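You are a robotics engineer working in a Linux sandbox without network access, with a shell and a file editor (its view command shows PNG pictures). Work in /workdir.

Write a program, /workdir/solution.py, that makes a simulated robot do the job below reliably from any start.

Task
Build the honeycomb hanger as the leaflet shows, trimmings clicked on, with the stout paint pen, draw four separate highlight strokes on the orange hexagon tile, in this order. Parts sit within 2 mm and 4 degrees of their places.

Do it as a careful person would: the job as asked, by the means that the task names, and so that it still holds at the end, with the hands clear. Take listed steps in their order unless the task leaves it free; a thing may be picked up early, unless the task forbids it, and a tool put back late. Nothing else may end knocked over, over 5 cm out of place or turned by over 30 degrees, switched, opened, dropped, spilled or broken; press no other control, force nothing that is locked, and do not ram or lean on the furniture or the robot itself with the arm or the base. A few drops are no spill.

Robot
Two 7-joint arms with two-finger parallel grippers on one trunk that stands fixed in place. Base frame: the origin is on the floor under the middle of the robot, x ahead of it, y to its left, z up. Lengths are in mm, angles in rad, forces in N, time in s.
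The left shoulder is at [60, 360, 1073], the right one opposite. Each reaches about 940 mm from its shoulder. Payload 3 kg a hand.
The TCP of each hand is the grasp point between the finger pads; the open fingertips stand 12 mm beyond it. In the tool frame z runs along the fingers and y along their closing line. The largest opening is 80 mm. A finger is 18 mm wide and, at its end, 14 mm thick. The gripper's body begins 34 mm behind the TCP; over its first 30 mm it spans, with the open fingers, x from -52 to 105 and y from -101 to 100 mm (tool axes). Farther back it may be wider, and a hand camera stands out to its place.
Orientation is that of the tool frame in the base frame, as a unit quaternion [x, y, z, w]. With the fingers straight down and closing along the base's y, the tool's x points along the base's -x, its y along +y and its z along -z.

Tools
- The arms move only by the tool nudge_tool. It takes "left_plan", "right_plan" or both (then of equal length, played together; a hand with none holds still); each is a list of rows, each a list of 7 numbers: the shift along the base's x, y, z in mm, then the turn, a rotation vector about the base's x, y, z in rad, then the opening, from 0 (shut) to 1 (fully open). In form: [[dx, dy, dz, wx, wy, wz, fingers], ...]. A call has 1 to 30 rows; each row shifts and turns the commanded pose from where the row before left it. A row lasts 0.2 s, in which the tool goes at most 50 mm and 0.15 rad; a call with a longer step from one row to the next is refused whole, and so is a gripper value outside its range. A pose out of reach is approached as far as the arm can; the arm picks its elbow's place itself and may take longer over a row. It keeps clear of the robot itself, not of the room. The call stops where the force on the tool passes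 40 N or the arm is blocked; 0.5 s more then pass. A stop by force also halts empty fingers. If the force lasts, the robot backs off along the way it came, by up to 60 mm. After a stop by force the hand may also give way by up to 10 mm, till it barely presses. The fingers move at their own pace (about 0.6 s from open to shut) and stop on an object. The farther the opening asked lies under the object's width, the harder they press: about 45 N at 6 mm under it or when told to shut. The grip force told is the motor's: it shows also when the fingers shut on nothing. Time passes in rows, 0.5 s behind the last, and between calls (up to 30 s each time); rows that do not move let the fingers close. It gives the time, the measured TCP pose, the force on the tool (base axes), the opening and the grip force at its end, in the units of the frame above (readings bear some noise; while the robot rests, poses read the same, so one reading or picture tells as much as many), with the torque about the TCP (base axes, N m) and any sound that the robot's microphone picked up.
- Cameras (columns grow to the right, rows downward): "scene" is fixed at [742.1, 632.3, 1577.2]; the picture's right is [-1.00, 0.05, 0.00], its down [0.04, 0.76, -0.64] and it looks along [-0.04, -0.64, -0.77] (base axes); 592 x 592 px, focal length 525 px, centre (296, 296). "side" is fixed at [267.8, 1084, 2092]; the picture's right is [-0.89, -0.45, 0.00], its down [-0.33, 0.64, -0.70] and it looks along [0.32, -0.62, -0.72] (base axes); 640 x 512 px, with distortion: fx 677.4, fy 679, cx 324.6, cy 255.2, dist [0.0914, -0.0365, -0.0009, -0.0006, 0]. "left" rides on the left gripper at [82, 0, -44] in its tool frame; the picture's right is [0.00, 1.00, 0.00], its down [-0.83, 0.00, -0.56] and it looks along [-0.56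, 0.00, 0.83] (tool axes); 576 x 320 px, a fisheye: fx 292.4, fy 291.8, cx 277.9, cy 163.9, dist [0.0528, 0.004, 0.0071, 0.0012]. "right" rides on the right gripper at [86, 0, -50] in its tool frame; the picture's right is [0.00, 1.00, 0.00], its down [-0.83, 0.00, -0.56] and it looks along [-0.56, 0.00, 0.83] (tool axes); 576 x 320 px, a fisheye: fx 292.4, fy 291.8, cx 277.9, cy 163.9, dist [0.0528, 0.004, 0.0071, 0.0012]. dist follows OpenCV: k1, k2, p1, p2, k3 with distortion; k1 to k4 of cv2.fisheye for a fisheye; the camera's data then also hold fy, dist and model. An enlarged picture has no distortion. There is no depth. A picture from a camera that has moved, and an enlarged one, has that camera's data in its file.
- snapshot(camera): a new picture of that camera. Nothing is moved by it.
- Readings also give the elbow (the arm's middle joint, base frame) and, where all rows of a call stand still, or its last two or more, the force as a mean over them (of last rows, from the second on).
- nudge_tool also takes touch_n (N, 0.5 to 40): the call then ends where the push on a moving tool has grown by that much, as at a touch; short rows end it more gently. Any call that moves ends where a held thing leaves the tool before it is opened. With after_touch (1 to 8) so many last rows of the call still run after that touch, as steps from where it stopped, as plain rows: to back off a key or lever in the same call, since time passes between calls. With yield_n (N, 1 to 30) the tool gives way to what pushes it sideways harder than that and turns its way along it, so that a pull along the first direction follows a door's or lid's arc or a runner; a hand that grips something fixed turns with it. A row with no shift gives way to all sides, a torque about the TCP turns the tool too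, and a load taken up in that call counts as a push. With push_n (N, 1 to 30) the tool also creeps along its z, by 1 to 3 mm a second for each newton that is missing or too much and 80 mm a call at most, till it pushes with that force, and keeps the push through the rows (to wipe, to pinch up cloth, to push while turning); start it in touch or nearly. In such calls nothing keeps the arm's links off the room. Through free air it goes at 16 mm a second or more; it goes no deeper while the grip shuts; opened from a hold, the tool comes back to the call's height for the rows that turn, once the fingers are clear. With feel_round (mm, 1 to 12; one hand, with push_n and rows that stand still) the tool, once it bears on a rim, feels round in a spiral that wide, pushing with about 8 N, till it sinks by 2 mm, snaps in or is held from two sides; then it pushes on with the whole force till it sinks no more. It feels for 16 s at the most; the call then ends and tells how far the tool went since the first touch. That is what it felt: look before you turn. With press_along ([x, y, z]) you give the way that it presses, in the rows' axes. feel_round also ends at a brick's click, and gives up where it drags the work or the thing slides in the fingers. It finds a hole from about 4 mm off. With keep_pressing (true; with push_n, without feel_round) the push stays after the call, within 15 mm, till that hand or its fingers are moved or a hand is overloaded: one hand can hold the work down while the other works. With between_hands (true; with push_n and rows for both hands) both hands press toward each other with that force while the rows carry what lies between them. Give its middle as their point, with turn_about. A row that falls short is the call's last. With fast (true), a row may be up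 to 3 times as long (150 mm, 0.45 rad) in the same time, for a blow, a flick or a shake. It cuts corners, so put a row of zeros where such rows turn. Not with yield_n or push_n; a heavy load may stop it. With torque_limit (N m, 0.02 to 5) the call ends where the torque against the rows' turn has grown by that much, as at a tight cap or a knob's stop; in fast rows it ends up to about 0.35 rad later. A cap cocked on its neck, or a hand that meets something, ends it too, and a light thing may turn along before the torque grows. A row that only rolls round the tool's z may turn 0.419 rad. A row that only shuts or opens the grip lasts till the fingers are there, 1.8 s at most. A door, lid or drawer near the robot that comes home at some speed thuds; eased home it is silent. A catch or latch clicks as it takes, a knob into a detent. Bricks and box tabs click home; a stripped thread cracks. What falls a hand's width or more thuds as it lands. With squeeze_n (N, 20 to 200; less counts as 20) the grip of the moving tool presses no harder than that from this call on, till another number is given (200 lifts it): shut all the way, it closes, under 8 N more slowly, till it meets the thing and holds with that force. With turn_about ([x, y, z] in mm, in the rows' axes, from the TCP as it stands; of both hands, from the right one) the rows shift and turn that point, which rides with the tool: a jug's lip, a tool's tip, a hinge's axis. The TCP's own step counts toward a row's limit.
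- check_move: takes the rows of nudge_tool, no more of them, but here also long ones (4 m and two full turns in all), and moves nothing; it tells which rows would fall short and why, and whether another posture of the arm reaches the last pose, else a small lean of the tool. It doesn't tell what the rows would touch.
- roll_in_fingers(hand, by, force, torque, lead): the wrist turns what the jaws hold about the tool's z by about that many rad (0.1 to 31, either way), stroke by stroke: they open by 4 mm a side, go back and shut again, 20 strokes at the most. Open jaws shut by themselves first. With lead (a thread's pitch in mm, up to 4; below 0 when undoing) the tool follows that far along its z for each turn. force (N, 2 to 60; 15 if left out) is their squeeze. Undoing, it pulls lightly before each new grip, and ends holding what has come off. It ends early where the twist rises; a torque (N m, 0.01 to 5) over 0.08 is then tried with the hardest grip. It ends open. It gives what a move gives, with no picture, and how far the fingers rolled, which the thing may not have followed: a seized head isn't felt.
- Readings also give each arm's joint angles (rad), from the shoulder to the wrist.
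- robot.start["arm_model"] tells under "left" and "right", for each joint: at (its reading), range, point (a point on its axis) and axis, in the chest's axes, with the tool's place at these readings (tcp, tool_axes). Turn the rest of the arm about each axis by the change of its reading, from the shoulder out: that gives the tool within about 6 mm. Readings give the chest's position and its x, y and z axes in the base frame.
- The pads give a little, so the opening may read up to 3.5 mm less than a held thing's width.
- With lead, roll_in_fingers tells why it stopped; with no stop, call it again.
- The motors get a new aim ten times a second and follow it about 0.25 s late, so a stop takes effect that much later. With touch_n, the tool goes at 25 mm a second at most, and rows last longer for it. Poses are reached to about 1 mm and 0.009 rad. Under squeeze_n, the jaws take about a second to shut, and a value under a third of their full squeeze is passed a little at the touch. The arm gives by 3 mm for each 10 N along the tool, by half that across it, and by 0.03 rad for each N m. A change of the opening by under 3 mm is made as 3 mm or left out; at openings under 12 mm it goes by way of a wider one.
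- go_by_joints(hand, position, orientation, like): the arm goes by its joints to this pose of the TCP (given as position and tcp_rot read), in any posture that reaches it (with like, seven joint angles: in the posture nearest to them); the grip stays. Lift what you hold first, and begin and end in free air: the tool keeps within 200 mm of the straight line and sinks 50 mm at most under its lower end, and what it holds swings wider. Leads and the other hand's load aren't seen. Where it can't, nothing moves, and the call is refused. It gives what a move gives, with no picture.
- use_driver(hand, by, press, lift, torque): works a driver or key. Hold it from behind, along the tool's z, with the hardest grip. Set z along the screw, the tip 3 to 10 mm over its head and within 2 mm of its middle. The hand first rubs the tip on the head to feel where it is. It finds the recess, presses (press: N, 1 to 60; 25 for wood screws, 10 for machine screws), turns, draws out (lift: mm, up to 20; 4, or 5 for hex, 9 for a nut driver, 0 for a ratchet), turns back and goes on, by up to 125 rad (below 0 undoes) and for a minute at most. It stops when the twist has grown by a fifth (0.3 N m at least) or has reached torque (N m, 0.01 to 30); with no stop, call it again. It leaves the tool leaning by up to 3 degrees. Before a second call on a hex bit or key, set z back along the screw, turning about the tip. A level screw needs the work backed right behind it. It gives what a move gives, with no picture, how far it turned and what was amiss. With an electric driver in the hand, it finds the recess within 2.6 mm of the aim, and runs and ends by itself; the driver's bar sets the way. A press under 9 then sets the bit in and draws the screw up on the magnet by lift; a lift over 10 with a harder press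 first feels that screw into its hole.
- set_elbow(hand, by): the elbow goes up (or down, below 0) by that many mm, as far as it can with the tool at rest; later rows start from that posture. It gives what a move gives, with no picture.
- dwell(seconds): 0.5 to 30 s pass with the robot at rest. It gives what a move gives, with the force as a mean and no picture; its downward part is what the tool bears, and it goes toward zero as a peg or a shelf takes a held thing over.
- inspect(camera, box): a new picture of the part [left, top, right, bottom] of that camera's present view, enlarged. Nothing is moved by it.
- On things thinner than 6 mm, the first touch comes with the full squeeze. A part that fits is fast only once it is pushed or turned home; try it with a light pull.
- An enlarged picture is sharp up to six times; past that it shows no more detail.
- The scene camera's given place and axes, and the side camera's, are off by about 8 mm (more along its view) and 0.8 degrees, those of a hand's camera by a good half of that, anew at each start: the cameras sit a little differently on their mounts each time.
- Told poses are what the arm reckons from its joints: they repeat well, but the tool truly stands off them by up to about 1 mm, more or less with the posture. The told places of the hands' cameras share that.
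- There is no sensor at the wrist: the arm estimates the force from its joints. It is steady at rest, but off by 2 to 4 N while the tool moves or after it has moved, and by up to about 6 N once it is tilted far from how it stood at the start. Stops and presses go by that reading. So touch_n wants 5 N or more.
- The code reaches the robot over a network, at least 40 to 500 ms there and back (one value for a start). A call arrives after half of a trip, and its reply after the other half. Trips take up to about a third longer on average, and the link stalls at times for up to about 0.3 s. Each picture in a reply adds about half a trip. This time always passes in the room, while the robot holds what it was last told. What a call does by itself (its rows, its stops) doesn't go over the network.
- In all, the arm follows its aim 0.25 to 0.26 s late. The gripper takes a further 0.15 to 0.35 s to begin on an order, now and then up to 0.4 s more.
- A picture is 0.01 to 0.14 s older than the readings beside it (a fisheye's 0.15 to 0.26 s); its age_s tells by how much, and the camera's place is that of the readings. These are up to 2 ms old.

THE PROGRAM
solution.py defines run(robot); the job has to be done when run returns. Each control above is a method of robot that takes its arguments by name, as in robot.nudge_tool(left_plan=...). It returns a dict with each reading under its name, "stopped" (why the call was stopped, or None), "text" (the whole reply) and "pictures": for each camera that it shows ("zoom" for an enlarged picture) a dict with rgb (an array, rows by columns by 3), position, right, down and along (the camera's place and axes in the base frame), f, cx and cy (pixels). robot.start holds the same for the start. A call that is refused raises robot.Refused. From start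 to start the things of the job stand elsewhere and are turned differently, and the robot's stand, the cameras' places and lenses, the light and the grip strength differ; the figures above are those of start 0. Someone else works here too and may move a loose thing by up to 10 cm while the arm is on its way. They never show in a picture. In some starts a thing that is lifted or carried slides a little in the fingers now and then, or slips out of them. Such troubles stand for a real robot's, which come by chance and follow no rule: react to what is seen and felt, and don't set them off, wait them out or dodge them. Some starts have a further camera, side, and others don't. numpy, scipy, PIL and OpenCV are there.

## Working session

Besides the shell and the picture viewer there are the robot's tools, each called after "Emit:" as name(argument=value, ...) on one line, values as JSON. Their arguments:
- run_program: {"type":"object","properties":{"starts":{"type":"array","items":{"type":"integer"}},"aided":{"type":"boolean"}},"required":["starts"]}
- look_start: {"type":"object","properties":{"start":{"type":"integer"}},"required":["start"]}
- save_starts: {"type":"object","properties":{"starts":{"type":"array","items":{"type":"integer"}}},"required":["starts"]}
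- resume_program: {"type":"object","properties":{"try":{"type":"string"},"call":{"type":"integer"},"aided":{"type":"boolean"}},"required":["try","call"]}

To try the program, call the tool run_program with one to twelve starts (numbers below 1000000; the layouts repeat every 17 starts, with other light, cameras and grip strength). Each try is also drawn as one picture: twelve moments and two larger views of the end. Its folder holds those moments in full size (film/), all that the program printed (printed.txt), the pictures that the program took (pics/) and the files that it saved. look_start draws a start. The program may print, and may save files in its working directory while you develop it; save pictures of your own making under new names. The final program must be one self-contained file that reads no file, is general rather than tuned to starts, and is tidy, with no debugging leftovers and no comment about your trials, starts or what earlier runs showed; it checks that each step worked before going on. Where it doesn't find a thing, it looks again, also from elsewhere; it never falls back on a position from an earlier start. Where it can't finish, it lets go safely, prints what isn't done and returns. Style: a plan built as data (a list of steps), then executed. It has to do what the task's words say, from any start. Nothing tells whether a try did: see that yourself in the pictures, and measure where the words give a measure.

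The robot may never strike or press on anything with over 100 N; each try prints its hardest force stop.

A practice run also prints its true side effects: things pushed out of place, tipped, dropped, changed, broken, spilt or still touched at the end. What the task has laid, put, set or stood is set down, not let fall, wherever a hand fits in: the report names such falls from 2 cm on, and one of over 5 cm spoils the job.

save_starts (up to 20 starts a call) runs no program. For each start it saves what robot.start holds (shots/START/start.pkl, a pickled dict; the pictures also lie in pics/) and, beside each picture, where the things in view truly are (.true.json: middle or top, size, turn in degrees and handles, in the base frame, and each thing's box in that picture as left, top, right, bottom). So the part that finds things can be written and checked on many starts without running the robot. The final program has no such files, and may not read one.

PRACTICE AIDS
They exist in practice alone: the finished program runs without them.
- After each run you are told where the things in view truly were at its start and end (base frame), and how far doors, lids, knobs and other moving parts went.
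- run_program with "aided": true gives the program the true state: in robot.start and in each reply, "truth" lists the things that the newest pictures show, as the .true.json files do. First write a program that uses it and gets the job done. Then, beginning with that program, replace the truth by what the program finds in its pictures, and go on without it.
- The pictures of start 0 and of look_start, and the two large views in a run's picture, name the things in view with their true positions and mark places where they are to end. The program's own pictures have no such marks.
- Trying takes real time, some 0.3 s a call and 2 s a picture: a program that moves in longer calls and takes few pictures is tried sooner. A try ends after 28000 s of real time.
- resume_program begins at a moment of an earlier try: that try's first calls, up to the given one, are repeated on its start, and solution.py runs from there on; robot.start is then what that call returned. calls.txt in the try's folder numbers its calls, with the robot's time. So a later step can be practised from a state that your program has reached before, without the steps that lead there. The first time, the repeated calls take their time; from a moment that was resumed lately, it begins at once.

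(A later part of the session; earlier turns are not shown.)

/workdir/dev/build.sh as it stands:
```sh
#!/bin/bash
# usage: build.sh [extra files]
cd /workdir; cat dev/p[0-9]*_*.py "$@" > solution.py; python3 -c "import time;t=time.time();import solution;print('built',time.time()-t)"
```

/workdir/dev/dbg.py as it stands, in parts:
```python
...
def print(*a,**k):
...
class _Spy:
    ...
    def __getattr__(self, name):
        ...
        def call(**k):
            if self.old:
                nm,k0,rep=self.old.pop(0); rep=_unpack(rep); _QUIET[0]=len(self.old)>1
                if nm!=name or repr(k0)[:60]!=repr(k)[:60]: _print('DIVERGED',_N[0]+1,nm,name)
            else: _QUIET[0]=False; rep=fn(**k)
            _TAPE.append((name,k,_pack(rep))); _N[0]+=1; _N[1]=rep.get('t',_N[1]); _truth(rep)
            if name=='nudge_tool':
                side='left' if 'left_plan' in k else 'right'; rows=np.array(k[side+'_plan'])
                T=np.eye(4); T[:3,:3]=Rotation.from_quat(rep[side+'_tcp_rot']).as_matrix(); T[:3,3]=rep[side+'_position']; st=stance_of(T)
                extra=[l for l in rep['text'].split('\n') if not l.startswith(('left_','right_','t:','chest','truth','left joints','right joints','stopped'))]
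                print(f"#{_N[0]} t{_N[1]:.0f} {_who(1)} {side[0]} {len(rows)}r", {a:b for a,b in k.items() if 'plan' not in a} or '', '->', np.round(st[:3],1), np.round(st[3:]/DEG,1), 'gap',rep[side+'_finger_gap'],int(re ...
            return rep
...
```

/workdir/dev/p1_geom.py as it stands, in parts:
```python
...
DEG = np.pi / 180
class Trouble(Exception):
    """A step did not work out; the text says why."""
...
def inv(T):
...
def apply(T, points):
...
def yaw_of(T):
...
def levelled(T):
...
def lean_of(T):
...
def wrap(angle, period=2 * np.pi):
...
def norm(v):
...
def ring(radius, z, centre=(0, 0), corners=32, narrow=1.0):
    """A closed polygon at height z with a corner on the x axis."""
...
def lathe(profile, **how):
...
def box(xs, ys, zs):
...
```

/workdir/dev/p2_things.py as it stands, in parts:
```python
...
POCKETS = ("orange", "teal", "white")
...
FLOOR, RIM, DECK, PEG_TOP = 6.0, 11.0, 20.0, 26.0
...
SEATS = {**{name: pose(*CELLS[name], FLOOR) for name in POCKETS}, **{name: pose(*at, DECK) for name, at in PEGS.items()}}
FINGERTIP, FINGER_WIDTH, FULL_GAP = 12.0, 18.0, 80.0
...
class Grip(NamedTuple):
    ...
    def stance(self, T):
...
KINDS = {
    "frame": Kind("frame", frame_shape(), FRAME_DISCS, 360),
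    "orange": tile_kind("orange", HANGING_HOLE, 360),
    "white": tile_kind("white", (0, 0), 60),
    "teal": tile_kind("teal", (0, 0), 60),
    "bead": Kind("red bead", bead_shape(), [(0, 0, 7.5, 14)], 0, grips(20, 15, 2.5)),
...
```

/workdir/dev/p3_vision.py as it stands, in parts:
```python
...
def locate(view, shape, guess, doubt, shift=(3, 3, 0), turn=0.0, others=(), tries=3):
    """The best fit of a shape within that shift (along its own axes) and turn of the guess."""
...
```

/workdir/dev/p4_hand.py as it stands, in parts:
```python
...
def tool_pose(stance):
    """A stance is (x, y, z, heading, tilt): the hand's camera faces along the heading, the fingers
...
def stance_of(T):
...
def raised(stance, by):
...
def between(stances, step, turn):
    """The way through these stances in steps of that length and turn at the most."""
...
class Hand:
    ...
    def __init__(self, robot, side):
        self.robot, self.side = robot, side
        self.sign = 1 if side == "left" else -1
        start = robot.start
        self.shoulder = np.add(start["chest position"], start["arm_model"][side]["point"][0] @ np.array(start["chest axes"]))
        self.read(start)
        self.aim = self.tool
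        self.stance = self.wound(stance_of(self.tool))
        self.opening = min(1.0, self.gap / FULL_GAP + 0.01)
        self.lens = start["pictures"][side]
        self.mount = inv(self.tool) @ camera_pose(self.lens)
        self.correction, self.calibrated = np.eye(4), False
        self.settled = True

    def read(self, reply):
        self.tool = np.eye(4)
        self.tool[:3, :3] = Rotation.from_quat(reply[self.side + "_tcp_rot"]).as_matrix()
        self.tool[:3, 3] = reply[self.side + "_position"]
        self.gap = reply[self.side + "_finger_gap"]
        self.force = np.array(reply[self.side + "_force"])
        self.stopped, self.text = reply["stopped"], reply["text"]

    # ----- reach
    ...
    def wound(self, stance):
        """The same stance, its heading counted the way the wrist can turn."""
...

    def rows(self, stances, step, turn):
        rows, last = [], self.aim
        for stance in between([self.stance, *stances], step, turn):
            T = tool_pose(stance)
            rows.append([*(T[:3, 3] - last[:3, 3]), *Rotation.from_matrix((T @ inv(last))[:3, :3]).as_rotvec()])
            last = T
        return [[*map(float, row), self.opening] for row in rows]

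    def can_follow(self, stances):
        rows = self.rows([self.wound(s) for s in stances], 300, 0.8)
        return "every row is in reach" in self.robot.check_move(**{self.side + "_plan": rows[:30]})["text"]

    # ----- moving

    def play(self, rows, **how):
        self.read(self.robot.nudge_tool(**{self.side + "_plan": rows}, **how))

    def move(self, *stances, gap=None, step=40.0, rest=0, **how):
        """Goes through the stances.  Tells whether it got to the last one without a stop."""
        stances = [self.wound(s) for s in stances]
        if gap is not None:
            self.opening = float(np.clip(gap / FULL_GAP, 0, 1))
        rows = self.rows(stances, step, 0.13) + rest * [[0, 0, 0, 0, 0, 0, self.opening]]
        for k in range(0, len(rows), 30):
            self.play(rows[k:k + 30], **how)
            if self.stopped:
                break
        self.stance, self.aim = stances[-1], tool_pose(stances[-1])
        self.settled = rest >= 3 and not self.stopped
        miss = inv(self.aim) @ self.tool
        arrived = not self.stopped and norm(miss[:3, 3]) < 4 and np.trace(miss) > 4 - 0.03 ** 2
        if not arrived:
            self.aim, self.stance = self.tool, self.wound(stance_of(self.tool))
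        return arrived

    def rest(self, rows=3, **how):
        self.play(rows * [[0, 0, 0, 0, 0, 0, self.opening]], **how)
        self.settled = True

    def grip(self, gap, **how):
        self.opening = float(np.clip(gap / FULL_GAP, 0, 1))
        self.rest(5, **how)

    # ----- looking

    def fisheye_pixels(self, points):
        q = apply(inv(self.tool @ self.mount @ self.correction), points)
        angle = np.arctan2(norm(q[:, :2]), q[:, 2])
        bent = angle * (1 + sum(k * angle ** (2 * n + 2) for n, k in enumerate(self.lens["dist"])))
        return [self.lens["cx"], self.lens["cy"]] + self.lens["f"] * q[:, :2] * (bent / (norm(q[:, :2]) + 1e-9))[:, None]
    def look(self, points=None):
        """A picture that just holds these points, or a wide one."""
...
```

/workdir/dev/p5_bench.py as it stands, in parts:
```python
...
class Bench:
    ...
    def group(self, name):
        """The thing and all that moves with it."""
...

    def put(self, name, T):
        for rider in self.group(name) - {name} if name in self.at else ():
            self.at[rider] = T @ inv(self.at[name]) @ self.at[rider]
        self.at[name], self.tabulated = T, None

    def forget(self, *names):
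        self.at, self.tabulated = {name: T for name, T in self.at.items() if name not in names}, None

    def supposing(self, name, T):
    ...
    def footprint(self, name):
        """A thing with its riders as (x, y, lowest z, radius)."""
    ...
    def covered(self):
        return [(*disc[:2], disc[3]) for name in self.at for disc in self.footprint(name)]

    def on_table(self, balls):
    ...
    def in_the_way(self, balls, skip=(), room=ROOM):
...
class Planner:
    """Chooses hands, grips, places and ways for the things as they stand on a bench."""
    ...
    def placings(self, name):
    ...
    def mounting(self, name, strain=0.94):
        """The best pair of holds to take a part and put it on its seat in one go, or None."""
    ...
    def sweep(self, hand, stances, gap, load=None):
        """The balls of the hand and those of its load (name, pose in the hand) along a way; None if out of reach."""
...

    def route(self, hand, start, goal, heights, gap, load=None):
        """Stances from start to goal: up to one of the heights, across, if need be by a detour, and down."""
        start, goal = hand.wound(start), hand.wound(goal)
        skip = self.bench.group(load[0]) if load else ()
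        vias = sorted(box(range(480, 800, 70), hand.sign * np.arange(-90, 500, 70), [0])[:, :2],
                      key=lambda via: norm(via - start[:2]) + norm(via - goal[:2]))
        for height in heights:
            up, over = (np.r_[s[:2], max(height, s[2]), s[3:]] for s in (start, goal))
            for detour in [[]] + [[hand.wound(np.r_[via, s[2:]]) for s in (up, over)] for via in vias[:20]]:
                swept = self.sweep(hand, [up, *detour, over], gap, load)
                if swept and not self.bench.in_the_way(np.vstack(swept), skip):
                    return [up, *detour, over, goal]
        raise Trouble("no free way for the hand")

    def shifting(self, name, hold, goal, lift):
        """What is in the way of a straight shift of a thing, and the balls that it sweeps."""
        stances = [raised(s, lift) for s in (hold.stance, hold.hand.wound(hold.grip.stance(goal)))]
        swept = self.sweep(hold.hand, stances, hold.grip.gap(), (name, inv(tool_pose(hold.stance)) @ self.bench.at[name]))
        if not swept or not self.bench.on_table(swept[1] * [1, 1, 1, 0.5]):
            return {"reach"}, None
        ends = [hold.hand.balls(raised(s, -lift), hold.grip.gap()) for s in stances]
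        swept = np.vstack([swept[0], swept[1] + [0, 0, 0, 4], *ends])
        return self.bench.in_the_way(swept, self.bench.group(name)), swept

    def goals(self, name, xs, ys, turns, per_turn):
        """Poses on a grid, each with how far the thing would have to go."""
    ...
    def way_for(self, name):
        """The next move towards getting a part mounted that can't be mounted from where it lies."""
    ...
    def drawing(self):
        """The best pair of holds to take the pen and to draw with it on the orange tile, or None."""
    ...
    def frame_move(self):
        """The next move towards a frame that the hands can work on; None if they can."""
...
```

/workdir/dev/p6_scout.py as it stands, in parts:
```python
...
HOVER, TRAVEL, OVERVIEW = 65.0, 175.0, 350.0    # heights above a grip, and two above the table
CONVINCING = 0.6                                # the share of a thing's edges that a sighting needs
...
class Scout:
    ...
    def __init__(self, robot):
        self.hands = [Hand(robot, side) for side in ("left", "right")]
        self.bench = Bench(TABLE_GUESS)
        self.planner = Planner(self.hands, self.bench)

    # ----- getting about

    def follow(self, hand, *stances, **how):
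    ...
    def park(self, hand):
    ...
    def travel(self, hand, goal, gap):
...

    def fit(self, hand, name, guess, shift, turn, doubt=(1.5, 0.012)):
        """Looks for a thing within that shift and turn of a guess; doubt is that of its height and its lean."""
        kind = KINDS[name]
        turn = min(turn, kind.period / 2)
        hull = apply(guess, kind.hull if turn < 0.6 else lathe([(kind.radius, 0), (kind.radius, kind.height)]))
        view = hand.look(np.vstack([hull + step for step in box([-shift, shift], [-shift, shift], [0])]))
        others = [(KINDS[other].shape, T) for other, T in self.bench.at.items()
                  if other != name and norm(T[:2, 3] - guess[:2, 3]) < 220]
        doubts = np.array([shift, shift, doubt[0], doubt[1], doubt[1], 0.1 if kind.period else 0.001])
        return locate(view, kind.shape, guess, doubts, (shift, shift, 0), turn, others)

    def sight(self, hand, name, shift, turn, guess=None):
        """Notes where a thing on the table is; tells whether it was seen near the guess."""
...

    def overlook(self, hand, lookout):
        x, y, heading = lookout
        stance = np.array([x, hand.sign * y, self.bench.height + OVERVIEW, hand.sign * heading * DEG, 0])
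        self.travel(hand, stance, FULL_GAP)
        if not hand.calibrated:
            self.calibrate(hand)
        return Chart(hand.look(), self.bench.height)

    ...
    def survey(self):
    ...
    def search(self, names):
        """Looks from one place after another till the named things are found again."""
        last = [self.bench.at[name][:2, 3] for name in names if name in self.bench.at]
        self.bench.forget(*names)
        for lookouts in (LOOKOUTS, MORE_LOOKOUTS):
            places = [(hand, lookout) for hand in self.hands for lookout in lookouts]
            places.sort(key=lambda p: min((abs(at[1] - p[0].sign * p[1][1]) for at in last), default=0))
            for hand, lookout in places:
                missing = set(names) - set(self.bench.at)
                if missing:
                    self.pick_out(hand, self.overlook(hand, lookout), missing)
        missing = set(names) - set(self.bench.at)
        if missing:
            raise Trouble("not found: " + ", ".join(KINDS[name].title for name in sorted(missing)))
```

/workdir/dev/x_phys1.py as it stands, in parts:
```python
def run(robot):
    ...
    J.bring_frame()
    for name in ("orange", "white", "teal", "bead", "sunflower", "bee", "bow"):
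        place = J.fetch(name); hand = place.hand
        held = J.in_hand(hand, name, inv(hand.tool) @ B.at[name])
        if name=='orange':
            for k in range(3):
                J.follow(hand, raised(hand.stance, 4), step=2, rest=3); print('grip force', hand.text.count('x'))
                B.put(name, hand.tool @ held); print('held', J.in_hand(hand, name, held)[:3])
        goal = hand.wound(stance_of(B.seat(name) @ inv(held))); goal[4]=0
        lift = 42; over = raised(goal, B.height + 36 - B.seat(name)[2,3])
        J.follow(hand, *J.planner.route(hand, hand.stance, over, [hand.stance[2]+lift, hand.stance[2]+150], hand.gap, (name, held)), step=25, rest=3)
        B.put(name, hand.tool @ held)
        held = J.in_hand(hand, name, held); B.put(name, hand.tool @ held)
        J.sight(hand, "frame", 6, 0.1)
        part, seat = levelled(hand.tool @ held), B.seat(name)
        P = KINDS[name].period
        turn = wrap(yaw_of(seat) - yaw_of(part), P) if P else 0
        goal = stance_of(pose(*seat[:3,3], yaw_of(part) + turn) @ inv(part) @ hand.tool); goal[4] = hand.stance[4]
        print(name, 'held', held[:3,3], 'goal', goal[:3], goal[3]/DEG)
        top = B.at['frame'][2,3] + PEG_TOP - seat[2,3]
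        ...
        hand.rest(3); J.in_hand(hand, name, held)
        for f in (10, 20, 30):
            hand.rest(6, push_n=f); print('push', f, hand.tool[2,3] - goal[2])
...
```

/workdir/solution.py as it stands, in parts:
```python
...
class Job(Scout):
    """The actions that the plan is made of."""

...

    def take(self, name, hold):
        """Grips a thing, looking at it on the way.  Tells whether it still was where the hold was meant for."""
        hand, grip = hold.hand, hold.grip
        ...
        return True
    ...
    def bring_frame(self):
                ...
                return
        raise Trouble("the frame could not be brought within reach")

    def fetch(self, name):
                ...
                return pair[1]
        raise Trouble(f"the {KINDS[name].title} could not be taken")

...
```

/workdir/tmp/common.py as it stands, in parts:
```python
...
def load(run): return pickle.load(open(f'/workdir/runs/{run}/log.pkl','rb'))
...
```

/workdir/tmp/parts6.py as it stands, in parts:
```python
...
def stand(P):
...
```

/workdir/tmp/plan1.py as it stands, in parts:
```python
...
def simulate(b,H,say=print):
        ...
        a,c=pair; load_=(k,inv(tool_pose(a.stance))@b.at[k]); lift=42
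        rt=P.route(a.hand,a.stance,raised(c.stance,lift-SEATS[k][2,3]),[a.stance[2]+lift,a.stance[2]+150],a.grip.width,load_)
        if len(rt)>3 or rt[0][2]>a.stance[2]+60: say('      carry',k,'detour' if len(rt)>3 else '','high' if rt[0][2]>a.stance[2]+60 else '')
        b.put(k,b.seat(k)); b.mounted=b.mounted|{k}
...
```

Emit:
resume_program(try="015_start42", call=69)

```text
start 42: the program ran to its end; ended at 139 s after 4 calls; force stops 2, the hardest at 40 N; side effects: none; picture: runs/017_start42/film.png
truly, at the start (base frame, mm): honeycomb frame middle [837.0, -68.0, 753.0], turned -85.0 degrees; teal hexagon tile middle [665.0, -336.0, 747.0], turned -167.0 degrees; orange hexagon tile middle [752.0, 301.0, 747.0], turned -167.0 degrees; white hexagon tile middle [757.0, 184.0, 747.0], turned 153.0 degrees; red bead middle [585.0, 132.0, 747.0], turned 169.0 degrees; small sunflower middle [612.0, -90.0, 747.0], turned 113.0 degrees; gingham bow middle [774.0, -496.0, 748.0], turned -57.0 degrees; resin bee middle [658.0, 19.0, 747.0], turned -129.0 degrees; stout paint pen middle [772.0, -358.0, 811.0], turned -102.0 degrees; pen stand middle [771.0, -359.0, 763.0], turned -102.0 degrees
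truly, at the end (base frame, mm): honeycomb frame middle [700.0, -17.0, 753.0], turned -85.0 degrees; teal hexagon tile middle [665.0, -336.0, 747.0], turned -167.0 degrees; orange hexagon tile middle [648.0, -21.0, 753.0], turned -85.0 degrees; white hexagon tile middle [757.0, 184.0, 747.0], turned 153.0 degrees; red bead middle [585.0, 132.0, 747.0], turned 169.0 degrees; small sunflower middle [612.0, -90.0, 747.0], turned 113.0 degrees; gingham bow middle [774.0, -496.0, 748.0], turned -57.0 degrees; resin bee middle [611.0, 77.0, 747.0], turned -127.0 degrees; stout paint pen middle [772.0, -358.0, 811.0], turned -102.0 degrees; pen stand middle [771.0, -359.0, 763.0], turned -102.0 degrees
#68 t112 run<run<<module> l 6r {'push_n': 10} -> [647.1 -21.5 765.2] [-25.    0.1] gap 54.4 34 F [-1.5  2.9 10.3]  
push 10 -0.622220607232066
#69 t114 run<run<<module> l 6r {'push_n': 20} -> [647.1 -21.6 765.1] [-25.1   0.2] gap 54.4 35 F [-6.9  5.3 20. ]  
push 20 -0.7222206072320887
#70 t135 run<run<<module> l 6r {'push_n': 30} -> [648.4 -22.1 763.2] [-25.    0.3] gap 54.4 35 F [-11.8   7.1  31.4]  
push 30 -2.622220607232066
#71 t138 grip<run<run l 5r  -> [649.4 -21.9 763.3] [-25.    0.2] gap 68.4 0 F [-0.7  0.3 -0.9]  
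#72 t138 run<run<<module> l 7r  -> [648.4 -21.6 763.3] [-25.    0.2] gap 68.4 0 F [-1.2 -0.6 -0.2] stopped in row 2 (left hand): the force on the tool passed its limit at 40 N (the readings are from after the stop); the commanded pose is now the measured one stops so far: 1, the hardest at 40 N
#73 t139 run<run<<module> l 6r  -> [648.5 -21.4 763.4] [-25.    0.2] gap 68.4 0 F [-1.5 -0.1 -0.1] stopped in row 1 (left hand): the force on the tool passed its limit at 40 N (the readings are from after the stop); the commanded pose is now the measured one stops so far: 2, the hardest at 40 N
```

```bash
cd /workdir
echo "015_start42 67" > dev/resume.txt && python3 - <<'EOF'
p='/workdir/dev/x_phys1.py'; s=open(p).read()
s=s.replace("for f in (10, 20, 30):","for f in (() if name in POCKETS else (8, 15, 22, 30)):")
open(p,'w').write(s)
EOF
dev/build.sh dev/x_phys1.py dev/dbg.py
```

```text
built 0.62068772315979
```

Emit:
resume_program(try="015_start42", call=67, aided=true)

```text
start 42: the program crashed; ended at 177 s after 29 calls; force stops 0; side effects: comb teal is still touched; picture: runs/018_start42/film.png
truly, at the start (base frame, mm): honeycomb frame middle [837.0, -68.0, 753.0], turned -85.0 degrees; teal hexagon tile middle [665.0, -336.0, 747.0], turned -167.0 degrees; orange hexagon tile middle [752.0, 301.0, 747.0], turned -167.0 degrees; white hexagon tile middle [757.0, 184.0, 747.0], turned 153.0 degrees; red bead middle [585.0, 132.0, 747.0], turned 169.0 degrees; small sunflower middle [612.0, -90.0, 747.0], turned 113.0 degrees; gingham bow middle [774.0, -496.0, 748.0], turned -57.0 degrees; resin bee middle [658.0, 19.0, 747.0], turned -129.0 degrees; stout paint pen middle [772.0, -358.0, 811.0], turned -102.0 degrees; pen stand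 middle [771.0, -359.0, 763.0], turned -102.0 degrees
truly, at the end (base frame, mm): honeycomb frame middle [698.0, -16.0, 753.0], turned -85.0 degrees; teal hexagon tile middle [665.0, -335.0, 747.0], turned -167.0 degrees; orange hexagon tile middle [645.0, -21.0, 753.0], turned -85.0 degrees; white hexagon tile middle [684.0, -77.0, 753.0], turned 95.0 degrees; red bead middle [585.0, 132.0, 747.0], turned 169.0 degrees; small sunflower middle [612.0, -90.0, 747.0], turned 113.0 degrees; gingham bow middle [774.0, -496.0, 748.0], turned -57.0 degrees; resin bee middle [611.0, 77.0, 747.0], turned -127.0 degrees; stout paint pen middle [772.0, -358.0, 811.0], turned -102.0 degrees; pen stand middle [771.0, -359.0, 763.0], turned -102.0 degrees
5 F [-2.1  0.1  0.9] stopped in row 18 (left hand): the force on the tool changed by as much as was asked; the commanded pose now lies on the row's line, as far along as the tool got 
white insert False above seat 6.412653520419212
#84 t157 run<run<<module> l 3r  -> [682.7 -78.3 772. ] [-145.4   -0.1] gap 54.4 35 F [-2.2  0.1  0.9]  
#85 L37 in_hand<run<run l white q0.81 n278 [684.6 -78.6 753.1] yaw-85.1 lean0.0 d0.8 err(fwd,left,up) [0.39 1.7  0.07] -0.1 0.1s
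#86 t159 grip<run<run l 5r  -> [682.7 -78.3 772. ] [-145.4   -0.1] gap 68.4 0 F [-2.  -0.1  0.3]  
#87 t161 run<run<<module> l 7r  -> [682.8 -78.3 821.3] [-145.4   -0. ] gap 68.4 0 F [ 0.   1.6 -0.2]  
#88 L38 run<run<<module> l white q1.00 n271 [684.3 -78.5 746.3] yaw-85.2 lean0.1 d0.8 err(fwd,left,up) [0.6  1.37 0.31] -0.2 0.1s
#89 t167 park<travel<take l 24r  -> [ 450.   399.6 1050.4] [ 0.1 -0.1] gap 68.4 0 F [ 0.   1.7 -0.7]  
#90 t170 travel<take<fetch r 13r  -> [ 663.8 -335.4  823.2] [12.7  0.2] gap 68.8 0 F [2.5 2.2 1.6]  
#91 L39 sight<take<fetch r teal q0.99 n351 [ 664.3 -336.3  739.7] yaw13.0 lean0.2 d0.7 err(fwd,left,up) [-0.78 -0.16 -0.28] 0.0 0.1s
#92 t172 take<fetch<run r 1r  -> [ 663.8 -336.1  787. ] [13.   0.1] gap 68.8 0 F [1.9 1.3 0.7]  
#93 t174 take<fetch<run r 11r {'touch_n': 10} -> [ 663.8 -335.9  757.5] [13.2  0.1] gap 68.8 0 F [2.  1.7 1.9]  
#94 L40 sight<take<fetch r teal q0.92 n351 [ 664.3 -336.3  739.6] yaw13.0 lean0.1 d0.1 err(fwd,left,up) [-0.76 -0.1  -0.42] 0.0 0.1s
#95 t177 grip<take<fetch r 5r  -> [ 663.8 -335.8  757.6] [13.2  0.1] gap 54.4 34 F [1.9 1.7 1.9]  
#96 L41 in_hand<run<run r teal q0.94 n271 [ 663.7 -335.6  739.8] yaw13.1 lean0.1 d0.9 err(fwd,left,up) [-1.37 -0.26 -0.25] 0.1 0.1s
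Traceback (most recent call last):
  File "solution.py", line 1308, in run
    try: _run(_Spy(robot))
         ~~~~^^^^^^^^^^^^^
  File "solution.py", line 1218, in run
    J.follow(hand, *J.planner.route(hand, hand.stance, over, [hand.stance[2]+lift, hand.stance[2]+150], hand.gap, (name, held)), step=25, rest=3)
                    ~~~~~~~~~~~~~~~^^^^^^^^^^^^^^^^^^^^^^^^^^^^^^^^^^^^^^^^^^^^^^^^^^^^^^^^^^^^^^^^^^^^^^^^^^^^^^^^^^^^^^^^^^^^
  File "solution.py", line 887, in route
    raise Trouble("no free way for the hand")
<run_path>.Trouble: no free way for the hand
```

```bash
cd /workdir && grep -A9 "^#78" runs/018_start42/printed.txt | cut -c1-190; python3 - <<'EOF'
import pickle,numpy as np,cv2
T=pickle.load(open('/workdir/runs/018_start42/tape.pkl','rb'))
ims=[cv2.imdecode(T[k][2]['pictures']['zoom']['rgb'],1)[...,::-1] for k in (80,81,85)]
cv2.imwrite('/workdir/tmp/a.png',cv2.resize(np.hstack(ims),None,fx=.8,fy=.8,interpolation=cv2.INTER_AREA))
EOF
```

```text
#78 L34 in_hand<run<run l white q0.94 n278 [757.3 183.3 740.2] yaw-26.7 lean0.3 d0.3 err(fwd,left,up) [0.72 0.27 0.23] 0.3 0.1s
#79 t149 run<run<<module> l 17r  -> [684.7 -78.4 795.1] [-145.4   -0.1] gap 54.4 35 F [-1.9  0.6 -1.9]  
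#80 L35 in_hand<run<run l white q0.94 n277 [686.2 -78.6 775.5] yaw-85.1 lean0.2 d1.0 err(fwd,left,up) [0.74 1.47 0.53] -0.1 0.1s
#81 L36 sight<run<run l frame q0.96 n411 [679.6 -19.3 739.9] yaw-85.0 lean0.2 d1.0 err(fwd,left,up) [ 0.26  1.84 -0.08] 0.0 0.2s
white held [ 1.1   1.13 19.56] goal [683.24 -77.8  765.49] -145.31072864875992
#82 t152 run<run<<module> l 6r  -> [682.1 -78.  787.7] [-145.4   -0.1] gap 54.4 34 F [-2.2  0.2 -1.9]  
#83 t156 run<run<<module> l 23r {'touch_n': 8} -> [682.7 -78.3 771.9] [-145.4   -0.1] gap 54.4 35 F [-2.1  0.1  0.9] stopped in row 18 (left hand): the force on the tool changed by as much a
white insert False above seat 6.412653520419212
#84 t157 run<run<<module> l 3r  -> [682.7 -78.3 772. ] [-145.4   -0.1] gap 54.4 35 F [-2.2  0.1  0.9]  
#85 L37 in_hand<run<run l white q0.81 n278 [684.6 -78.6 753.1] yaw-85.1 lean0.0 d0.8 err(fwd,left,up) [0.39 1.7  0.07] -0.1 0.1s
```

View /workdir/tmp/a.png

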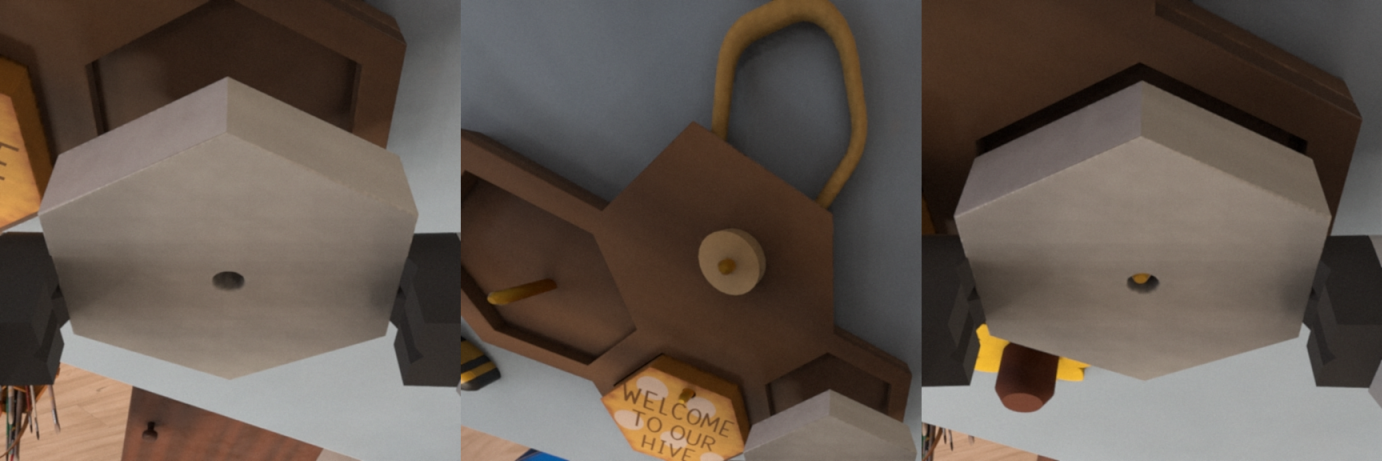

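```bash
cd /workdir && echo "018_start42 96" > dev/resume.txt && python3 - <<'EOF'
p='/workdir/dev/x_phys1.py'; s=open(p).read()
s=s.replace("goal[4]=0\n","goal[4]=0\n        if name not in ('orange','white'): goal = place.stance\n")
s=s.replace("        J.sight(hand, \"frame\", 6, 0.1)\n","        if name not in POCKETS: J.fit(hand, name, hand.tool @ held, 4, .15, (5, .15))\n        J.sight(hand, \"frame\", 6, 0.1)\n")
open(p,'w').write(s)
p='/workdir/dev/dbg.py'; s=open(p).read()
s=s.replace("rep['stopped'] or '', ' '.join(extra)[:260]","(rep['stopped'] or '').split('hand): ')[-1][:60], ' '.join(extra)[:200]")
open(p,'w').write(s)
EOF
dev/build.sh dev/x_phys1.py dev/dbg.py
```

```text
built 0.4917614459991455
```

Emit:
resume_program(try="018_start42", call=96, aided=true)

```text
start 42: the program crashed; ended at 248 s after 32 calls; force stops 0; side effects: none; picture: runs/019_start42/film.png
truly, at the start (base frame, mm): honeycomb frame middle [837.0, -68.0, 753.0], turned -85.0 degrees; teal hexagon tile middle [665.0, -336.0, 747.0], turned -167.0 degrees; orange hexagon tile middle [752.0, 301.0, 747.0], turned -167.0 degrees; white hexagon tile middle [757.0, 184.0, 747.0], turned 153.0 degrees; red bead middle [585.0, 132.0, 747.0], turned 169.0 degrees; small sunflower middle [612.0, -90.0, 747.0], turned 113.0 degrees; gingham bow middle [774.0, -496.0, 748.0], turned -57.0 degrees; resin bee middle [658.0, 19.0, 747.0], turned -129.0 degrees; stout paint pen middle [772.0, -358.0, 811.0], turned -102.0 degrees; pen stand middle [771.0, -359.0, 763.0], turned -102.0 degrees
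truly, at the end (base frame, mm): honeycomb frame middle [698.0, -15.0, 753.0], turned -85.0 degrees; teal hexagon tile middle [674.0, 42.0, 753.0], turned -144.0 degrees; orange hexagon tile middle [645.0, -20.0, 753.0], turned -85.0 degrees; white hexagon tile middle [685.0, -76.0, 753.0], turned 95.0 degrees; red bead middle [668.0, -18.0, 767.0], turned 163.0 degrees; small sunflower middle [612.0, -90.0, 747.0], turned 113.0 degrees; gingham bow middle [774.0, -496.0, 748.0], turned -57.0 degrees; resin bee middle [611.0, 77.0, 747.0], turned -127.0 degrees; stout paint pen middle [772.0, -358.0, 811.0], turned -102.0 degrees; pen stand middle [771.0, -359.0, 763.0], turned -102.0 degrees; leaflet middle [1109.0, -121.0, 873.0], turned -94.0 degrees
#116 L49 in_hand<run<run r bead q0.94 n139 [665.  -19.5 775.8] yaw-5.3 lean0.6 d0.6 err(fwd,left,up) [-1.7   0.53 -0.21] 0.0 0.1s
#117 L50 run<run<<module> r bead q0.93 n138 [665.  -19.5 775.8] yaw-5.3 lean0.7 d0.0 err(fwd,left,up) [-1.68  0.55 -0.23] 0.0 0.1s
#118 L51 sight<run<run r frame q0.88 n366 [677.3 -18.9 739.4] yaw-84.7 lean0.0 d1.1 err(fwd,left,up) [-1.26  0.18 -0.59] 0.3 0.2s
bead held [-0.85  1.12 14.31] goal [666.08 -21.07 773.73] 74.40389727350443
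#119 t232 run<run<<module> r 6r  -> [665.4 -21.  782.6] [74.4  0. ] gap 14.0 35 F [0.8 2.3 0.1]  
#120 t235 run<run<<module> r 11r {'touch_n': 8} -> [665.7 -20.8 775.4] [74.4  0. ] gap 14.0 35 F [-0.5  2.2  1.8] the force on the tool changed by as much as was asked; the c 
bead insert False above seat 1.67099492262264
#121 t236 run<run<<module> r 3r  -> [665.7 -20.8 775.4] [74.4  0. ] gap 14.0 34 F [-0.6  2.2  1.8]  
#122 L52 in_hand<run<run r bead q0.94 n139 [665.  -19.9 761. ] yaw-5.3 lean0.4 d0.3 err(fwd,left,up) [-2.13  0.4   0.01] 0.0 0.1s
#123 t238 run<run<<module> r 6r {'push_n': 8} -> [665.7 -20.8 775.2] [74.3  0.1] gap 14.0 35 F [0.5 0.4 8.3]  
push 8 1.4709949226227081
#124 t240 run<run<<module> r 6r {'push_n': 15} -> [666.  -20.9 774.1] [74.4  0.1] gap 14.0 35 F [-4.7 -2.1 15.2]  heard: snap
push 15 0.3709949226226854
#125 t242 run<run<<module> r 6r {'push_n': 22} -> [665.7 -20.6 772.5] [74.4  0.3] gap 14.0 34 F [-5.2 -1.6 22.3]  
push 22 -1.2290050773773373
#126 t244 run<run<<module> r 6r {'push_n': 30} -> [665.9 -20.5 772.4] [74.4  0.4] gap 14.0 35 F [-8.9 -3.6 30.2]  
push 30 -1.32900507737736
#127 t246 grip<run<run r 5r  -> [666.9 -20.3 772.5] [74.4  0.4] gap 28.0 0 F [2.  1.8 2.1]  
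#128 t248 run<run<<module> r 7r  -> [665.2 -21.7 807.8] [73.9 -0.2] gap 28.0 0 F [-0.3  4.2  0.7]  
Traceback (most recent call last):
  File "solution.py", line 1310, in run
    try: _run(_Spy(robot))
         ~~~~^^^^^^^^^^^^^
  File "solution.py", line 1239, in run
    J.follow(hand, raised(hand.stance, 50), step=15, rest=3)
    ~~~~~~~~^^^^^^^^^^^^^^^^^^^^^^^^^^^^^^^^^^^^^^^^^^^^^^^^
  File "solution.py", line 1031, in follow
    raise Trouble(f"the {hand.side} hand did not get there ({hand.stopped or 'out of reach'})")
<run_path>.Trouble: the right hand did not get there (out of reach)
```

```bash
cd /workdir
python3 - <<'EOF'
p='/workdir/dev/p4_hand.py'; s=open(p).read()
a=s.index("    def rows(self, stances, step, turn):"); b=s.index("    def rest(self")
s=s[:a]+'''    # ----- moving

    def play(self, rows, **how):
        self.read(self.robot.nudge_tool(**{self.side + "_plan": rows}, **how))

    def move(self, *stances, gap=None, step=40.0, rest=0, **how):
        """Goes through the stances.  Tells whether it got to the last one without a stop."""
        way = [self.stance, *map(self.wound, stances)]
        if gap is not None:
            self.opening = float(np.clip(gap / FULL_GAP, 0, 1))
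        poses = [self.aim] + [tool_pose(stance) for stance in between(way, step, 0.13)]
        rows = [[*(T[:3, 3] - last[:3, 3]), *Rotation.from_matrix((T @ inv(last))[:3, :3]).as_rotvec(), self.opening]
                for last, T in zip(poses, poses[1:] + rest * poses[-1:])]
        self.heard = ""
        for k in range(0, len(rows), 30):
            self.play(np.array(rows[k:k + 30]).tolist(), **how)
            if self.stopped:
                break
        self.settled = rest >= 3 and not self.stopped
        self.stance = way[-1]
        if self.stopped and "on the row's line" in self.stopped:
            self.stance = min(between(way, 0.1, 0.01), key=lambda stance: norm(stance[:3] - self.tool[:3, 3]))
        self.aim = tool_pose(self.stance)
        miss = inv(self.aim) @ self.tool
        on_course = norm(miss[:3, 3]) < 4 and np.trace(miss) > 4 - 0.03 ** 2
        if not on_course or self.stopped and "the measured one" in self.stopped:
            self.aim, self.stance = self.tool, self.wound(stance_of(self.tool))
        return on_course and not self.stopped

'''+s[b:]
s=s.replace('''        self.stopped, self.text = reply["stopped"], reply["text"]
''','''        self.stopped = reply["stopped"]
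        self.heard += str(reply.get("heard") or "")
''').replace("        self.read(start)\n","        self.heard = \"\"\n        self.read(start)\n")
open(p,'w').write(s)
import pickle
T=pickle.load(open('/workdir/runs/019_start42/tape.pkl','rb'))
print({k:v for k,v in T[124][2].items() if not k.startswith(('left','right','text','truth','chest'))})
EOF
```

```text
{'stopped': None, 't': 239.9, 'heard': 'snap', 'pictures': {}}
```

```bash
cd /workdir && python3 - <<'EOF'
p='dev/p5_bench.py'; s=open(p).read()
a=s.index("    def put(self, name, T):"); b=s.index("    def forget(self")
s=s[:a]+'''    def put(self, name, T):
        if name == "frame":
            self.at.update({part: T @ SEATS[part] for part in self.mounted})
        if name == "stand" and {"stand", "pen"} <= set(self.at):
            self.at["pen"] = T @ inv(self.at["stand"]) @ self.at["pen"]
        self.at[name], self.tabulated = T, None

'''+s[b:]
s=s.replace('''        return [(*disc[:2], disc[3]) for name in self.at for disc in self.footprint(name)]''','''        """The discs (x, y, radius) of the table on which things stand."""
        return np.vstack([self.footprint(name) for name in self.at] + [np.zeros((0, 4))])[:, [0, 1, 3]]''')
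a=s.index("    def route(self"); b=s.index("    def shifting(self")
s=s[:a]+'''    def route(self, hand, start, goal, heights, gap, load=None):
        """Stances from start to goal: up to one of the heights, across, if need be by a detour, and down.

        A load stays over the table and goes round other things rather than over them.
        """
        start, goal = hand.wound(start), hand.wound(goal)
        vias = [(start[:2] + goal[:2]) / 2, *box(range(480, 840, 30), hand.sign * np.arange(-180, 520, 35), [0])[:, :2]]
        radius, things = KINDS[load[0]].radius if load else 0, self.bench.covered()

        def toll(a, b):
            over = (cdist(np.linspace(a, b, 25), things[:, :2]) - things[:, 2]).min(1) < radius + 8 if load else 0
            return norm(b - a) * (1 + 6 * np.mean(over))

        vias = [via for via in vias if not load or self.bench.on_table(np.r_[via, 0, radius + 25][None])]
        vias.sort(key=lambda via: toll(start[:2], via) + toll(via, goal[:2]))
        for height, via in itertools.product(heights, vias[:40:1 if load else 2] + vias[40:200:8]):
            up, over = (np.r_[s[:2], max(height, s[2]), s[3:]] for s in (start, goal))
            share = (norm(via - up[:2]) + 1) / (norm(via - up[:2]) + norm(via - over[:2]) + 2)
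            way = [up, hand.wound(np.r_[via, (up + share * (over - up))[2:]]), over]
            swept = self.sweep(hand, way, gap, load)
            if swept and not self.bench.in_the_way(np.vstack(swept)):
                return way + [goal]
        raise Trouble("no free way for the hand")

'''+s[b:]
open(p,'w').write(s)

p='dev/p6_scout.py'; s=open(p).read()
s=s.replace('''        self.planner = Planner(self.hands, self.bench)
''','''        self.planner = Planner(self.hands, self.bench)
        self.load = None
''')
a=s.index("    def fit(self"); b=s.index("    def overlook(self")
s=s[:a]+'''    def fit(self, hand, name, guess, shift, turn, doubt=(1.5, 0.012), about=None):
        """Looks for a thing within that shift and turn of a guess.

        doubt is that of its height and of its lean.  The picture holds the thing, or else the points named by about.
        """
        kind = KINDS[name]
        turn = min(turn, kind.period / 2)
        hull = apply(guess, kind.hull if turn < 0.6 else lathe([(kind.radius, 0), (kind.radius, kind.height)]))
        if about is None:
            about = np.vstack([hull + step for step in box([-shift, shift], [-shift, shift], [0])])
        view = hand.look(about)
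        near = {**self.bench.at, **({self.load.name: self.load.pose()} if self.load else {})}
        others = [(KINDS[other].shape, T) for other, T in near.items()
                  if other != name and norm(T[:2, 3] - guess[:2, 3]) < 220]
        doubts = np.array([shift, shift, doubt[0], doubt[1], doubt[1], 0.1 if kind.period else 0.001])
        return locate(view, kind.shape, guess, doubts, (shift, shift, doubt[0] * (doubt[0] > 2)), turn, others)

    def sight(self, hand, name, shift, turn, guess=None, about=None):
        """Notes where a thing on the table is; tells whether it was seen near the guess."""
        guess = self.bench.at[name] if guess is None else guess
        found = self.fit(hand, name, guess, shift, turn, (1.5, 0.04 if name == "pen" else 0.012), about)
        if found.quality < CONVINCING:
            return False
        self.bench.put(name, found.pose if name == "pen" else levelled(found.pose))
        if name == "frame":
            self.bench.height = found.pose[2, 3]
        return True

'''+s[b:]
s=s.replace('''        self.bench.forget(*names)
''','''        self.bench.forget(*(rider for name in names for rider in self.bench.group(name)))
''')
open(p,'w').write(s)
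EOF
cat > dev/p7_job.py <<'EOF'


# --------------------------------------------------------------------------- the work

LIFTS = (42.0, 62.0, 92.0, 150.0)   # heights above the table at which a load may be carried, the lowest first
# The strokes, as (x, y) of their middles on the orange tile; they run along its x.
STROKES, STROKE_LENGTH = [(0, 4), (0, -4), (0, -12), (0, -20)], 25.0


class Load:
    """A thing in a hand: its pose in the tool's axes, and where it came from."""

    def __init__(self, name, hold, T):
        self.name, self.hand, self.grip, self.origin = name, hold.hand, hold.grip, hold.hand.stance
        self.held, self.gap = inv(self.hand.tool) @ T, self.hand.gap

    def pose(self):
        return self.hand.tool @ self.held

    def stance_for(self, T):
        """The stance that brings the thing to this pose."""
        return self.hand.wound(stance_of(T @ inv(self.held)))


class Job(Scout):
    """The actions that the plan is made of."""

    def __init__(self, robot):
        super().__init__(robot)
        self.lost = set()
        self.stand_home = None

    # ----- taking and shifting

    def take(self, name, hold):
        """Grips a thing, looking at it on the way.  Tells whether it still was where the hold was meant for."""
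        hand, grip, planned = hold.hand, hold.grip, self.bench.at[name]
        self.travel(hand, raised(hold.stance, HOVER), grip.gap())
        for height, shift in ((HOVER, 14), (0, 5)):
            if not self.sight(hand, name, shift, 0.25):
                self.search({"stand" if name == "pen" else name})
                return False
            if norm(self.bench.at[name][:2, 3] - planned[:2, 3]) > 10:
                return False
            stance = hand.wound(grip.stance(self.bench.at[name]))
            if height:
                self.follow(hand, raised(stance, 30))
            if height or norm(stance[:2] - hand.tool[:2, 3]) > 1.5 or abs(stance[3] - hand.stance[3]) > 2 * DEG:
                self.follow(hand, stance, step=4, rest=3, touch_n=10)
        hand.grip(0)
        if not (6 if grip.rough else grip.width - 3.5) < hand.gap < grip.width + 2:
            self.let_go(hand, grip.gap())
            raise Trouble(f"the fingers did not close on the {KINDS[name].title}")
        return True

    def let_go(self, hand, gap):
        hand.grip(gap)
        self.load = None
        self.follow(hand, raised(hand.stance, 10), raised(hand.stance, HOVER), step=15, rest=3)

    def shift(self, move):
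        name, hand, grip = move.name, move.hold.hand, move.hold.grip
        if not self.take(name, move.hold):
            return
        if name == "stand" and self.stand_home is None:
            self.stand_home = self.bench.at[name]
        goal = np.r_[grip.stance(move.goal)[:2], hand.stance[2], grip.stance(move.goal)[3:]]
        self.lost = {name}
        self.follow(hand, raised(hand.stance, move.lift + 0.5), raised(goal, move.lift + 0.5), step=15)
        self.follow(hand, goal, step=4, rest=2)
        self.bench.put(name, move.goal)
        self.let_go(hand, grip.gap())
        if not self.sight(hand, name, 25 if grip.rough else 12, np.pi if grip.rough or name == "stand" else 0.3):
            self.search({name})
        self.lost = set()

    def bring_frame(self):
        for _ in range(10):
            move = self.planner.frame_move()
            if move is None:
                return
            self.shift(move)
            if move.name == "frame" and norm(self.bench.at["frame"][:2, 3] - move.goal[:2, 3]) < 10:
                return
        raise Trouble("the frame could not be brought within reach")

    def fetch(self, name):
        """Takes a part so that it can be mounted, first shifting what it takes.  Gives the stance for placing it."""
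        for _ in range(10):
            if not self.planner.placings(name):
                self.bring_frame()
            pair = self.planner.mounting(name)
            if pair is None:
                move = self.planner.way_for(name)
                if move is None:
                    break
                self.shift(move)
            elif self.take(name, pair[0]):
                self.take_up(name, pair[0])
                return pair[1].stance
        raise Trouble(f"the {KINDS[name].title} could not be taken")

    def take_up(self, name, hold):
        self.load = Load(name, hold, self.bench.at[name])
        self.bench.forget(name)
        self.measure_load()

    def measure_load(self):
        """Finds how the load sits in the fingers, where it may have slid."""
        load = self.load
        found = self.fit(load.hand, load.name, load.pose(), 4, 0.15, (0.7, 0.02))
        if found.quality < 0.8:
            loose = self.fit(load.hand, load.name, load.pose(), 8, 0.3, (8, 0.15))
            found = max(found, loose, key=lambda sighting: sighting.quality)
        if found.quality < CONVINCING:
            raise Trouble(f"the {KINDS[load.name].title} does not sit right in the fingers")
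        load.held = inv(load.hand.tool) @ found.pose

    def carry(self, goal):
        load, hand = self.load, self.load.hand
        ground = hand.stance[2] - load.pose()[2, 3] + self.bench.height
        way = self.planner.route(hand, hand.stance, goal, ground + np.array(LIFTS), load.gap, (load.name, load.held))
        self.follow(hand, *way, step=20, rest=3)
        self.measure_load()

    # ----- mounting

    def line_up(self):
        """Looks at the frame beside the load.  Gives the stance that puts the load on its seat."""
        load = self.load
        about = apply(self.bench.seat(load.name), ring(75, 0))
        if not (self.sight(load.hand, "frame", 5, 0.05, about=about) or self.sight(load.hand, "frame", 25, 0.3)):
            self.lost = {"frame"}
            raise Trouble("the frame is not where it was")
        seat, period = self.bench.seat(load.name), KINDS[load.name].period
        turn = wrap(yaw_of(seat) - yaw_of(load.pose()), period) if period else 0
        return load.stance_for(pose(*seat[:3, 3], yaw_of(load.pose()) + turn))

    def lower(self, hand, stance, force, step=1.2):
        """Goes down towards a stance till it meets that force.  Gives how far above the stance it stays."""
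        hand.move(stance, step=step, touch_n=force)
        if self.load and hand.gap < self.load.gap - 4:
            raise Trouble(f"the {KINDS[self.load.name].title} left the fingers")
        return hand.tool[2, 3] - stance[2]

    def thread(self):
        """Slips the load over its peg and down to its seat.  Gives the stance of the seat."""
        load, hand = self.load, self.load.hand
        peg = PEG_TOP - SEATS[load.name][2, 3]
        for offset in [(0, 0), (0, 0), (1, 0), (-1, 0), (0, 1), (0, -1)]:
            goal = self.line_up()
            goal[:2] += apply(pose(yaw=goal[3]), [*offset, 0])[:2]
            self.follow(hand, raised(goal, peg + 8), raised(goal, peg + 2), step=2, rest=2)
            goal[:2] += 0.5 * (goal[:2] - hand.tool[:2, 3])
            if self.lower(hand, raised(goal, -4), 8) - 4 < (2 if load.name in POCKETS else 3.2):
                return goal
            self.follow(hand, raised(hand.stance, goal[2] + peg + 12 - hand.stance[2]), step=5, rest=3)
            self.measure_load()
        raise Trouble(f"the {KINDS[load.name].title} does not go onto its peg")

    def press_home(self, hand, name):
        """Presses on the top of a trimming with the shut fingers.  Tells whether it clicked."""
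        top = self.bench.seat(name) @ pose(z=KINDS[name].height + FINGERTIP)
        stance = np.r_[top[:3, 3], hand.stance[3], 0]
        self.follow(hand, raised(stance, 20), gap=0, rest=5)
        self.follow(hand, raised(stance, 5), step=5)
        self.lower(hand, raised(stance, -14), 32, step=0.8)
        clicked = bool(hand.heard)
        self.follow(hand, raised(stance, 20), step=5)
        self.follow(hand, raised(stance, HOVER), gap=40, rest=4)
        return clicked

    def seated(self, hand, name):
        seat = self.bench.seat(name)
        found = self.fit(hand, name, seat, 4, 0.15, (2, 0.03))
        miss, period = inv(seat) @ found.pose, KINDS[name].period
        return (found.quality > CONVINCING and norm(miss[:3, 3]) < 2 and lean_of(miss) < 4 * DEG
                and (not period or abs(wrap(yaw_of(miss), period)) < 3 * DEG))

    def mount(self, name):
        placing = self.fetch(name)
        hand, gap = self.load.hand, self.load.grip.gap()
        self.carry(raised(placing, LIFTS[0] - SEATS[name][2, 3]))
        goal = self.thread()
        fast = name in POCKETS or bool(hand.heard)
        if not fast:
            self.lower(hand, raised(goal, -8), 15, step=0.6)
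            fast = bool(hand.heard)
        self.let_go(hand, gap)
        self.sight(hand, "frame", 5, 0.05)
        fast = fast or self.press_home(hand, name)
        print(name, "fast", fast, "seated", self.seated(hand, name))
        self.bench.mounted = self.bench.mounted | {name}
        self.bench.put("frame", self.bench.at["frame"])
EOF
cat > dev/x_phys2.py <<'EOF'


def run(robot):
    J = Job(robot); B = J.bench
    for h in J.hands: J.park(h)
    J.survey()
    J.bring_frame()
    for name in ("orange", "white", "teal", "bead", "sunflower", "bee", "bow"):
        J.mount(name)
    pick, draw = J.planner.drawing(); hand = pick.hand
    J.take("pen", pick); J.take_up("pen", pick)
    J.follow(hand, raised(hand.stance, 55), step=10, rest=3)
    hand.look(apply(J.load.pose(), box([-25,25],[-25,25],[-5,50])))
    J.carry(raised(draw.stance, 22))
    hand.look(apply(J.load.pose(), box([-25,25],[-25,25],[-5,50])))
EOF
dev/build.sh dev/x_phys2.py dev/dbg.py; cd tmp; python3 - <<'EOF'
s=open('plan1.py').read()
s=s.replace("rt=P.route(a.hand,a.stance,raised(c.stance,lift-SEATS[k][2,3]),[a.stance[2]+lift,a.stance[2]+150],a.grip.width,load_)","b.forget(k); rt=P.route(a.hand,a.stance,raised(c.stance,lift-SEATS[k][2,3]),a.stance[2]+np.array(LIFTS),a.grip.width,load_)")
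s=s.replace("if len(rt)>3 or rt[0][2]>a.stance[2]+60: say('      carry',k,'detour' if len(rt)>3 else '','high' if rt[0][2]>a.stance[2]+60 else '')","if rt[0][2]>a.stance[2]+50: say('      carry',k,'high',int(rt[0][2]-a.stance[2]))")
open('plan1.py','w').write(s)
EOF
python3 plan2.py $(seq 0 16) | grep -v "^    [a-z]*\[" | tr '\n' ' ' | tr -s ' '
```

```text
built 0.6168050765991211
0 carry bow high 92 pen right 0 0.71 0.42 3.7s 1 pen right 0 0.76 0.44 1.7s 2 pen right 0 0.61 0.68 1.3s 3 pen right 0 0.78 0.48 1.7s 4 pen right 15 0.02 0.8 1.7s 5 pen right 15 0.75 0.62 4.1s 6 pen right 0 0.61 0.78 2.9s 7 pen right 15 0.68 0.74 0.7s 8 pen right 0 0.53 0.44 2.6s 9 carry bow high 92 pen right 0 0.42 0.33 3.3s 10 pen right 0 0.63 0.7 1.7s 11 pen right 15 0.72 0.25 8.0s 12 pen right 0 0.81 0.39 1.3s 13 pen right 0 0.53 0.52 2.6s 14 pen right 15 0.0 0.86 3.1s 15 pen right 0 0.56 0.55 3.7s 16 carry teal high 92 pen right 0 0.36 0.44 3.6s 
```

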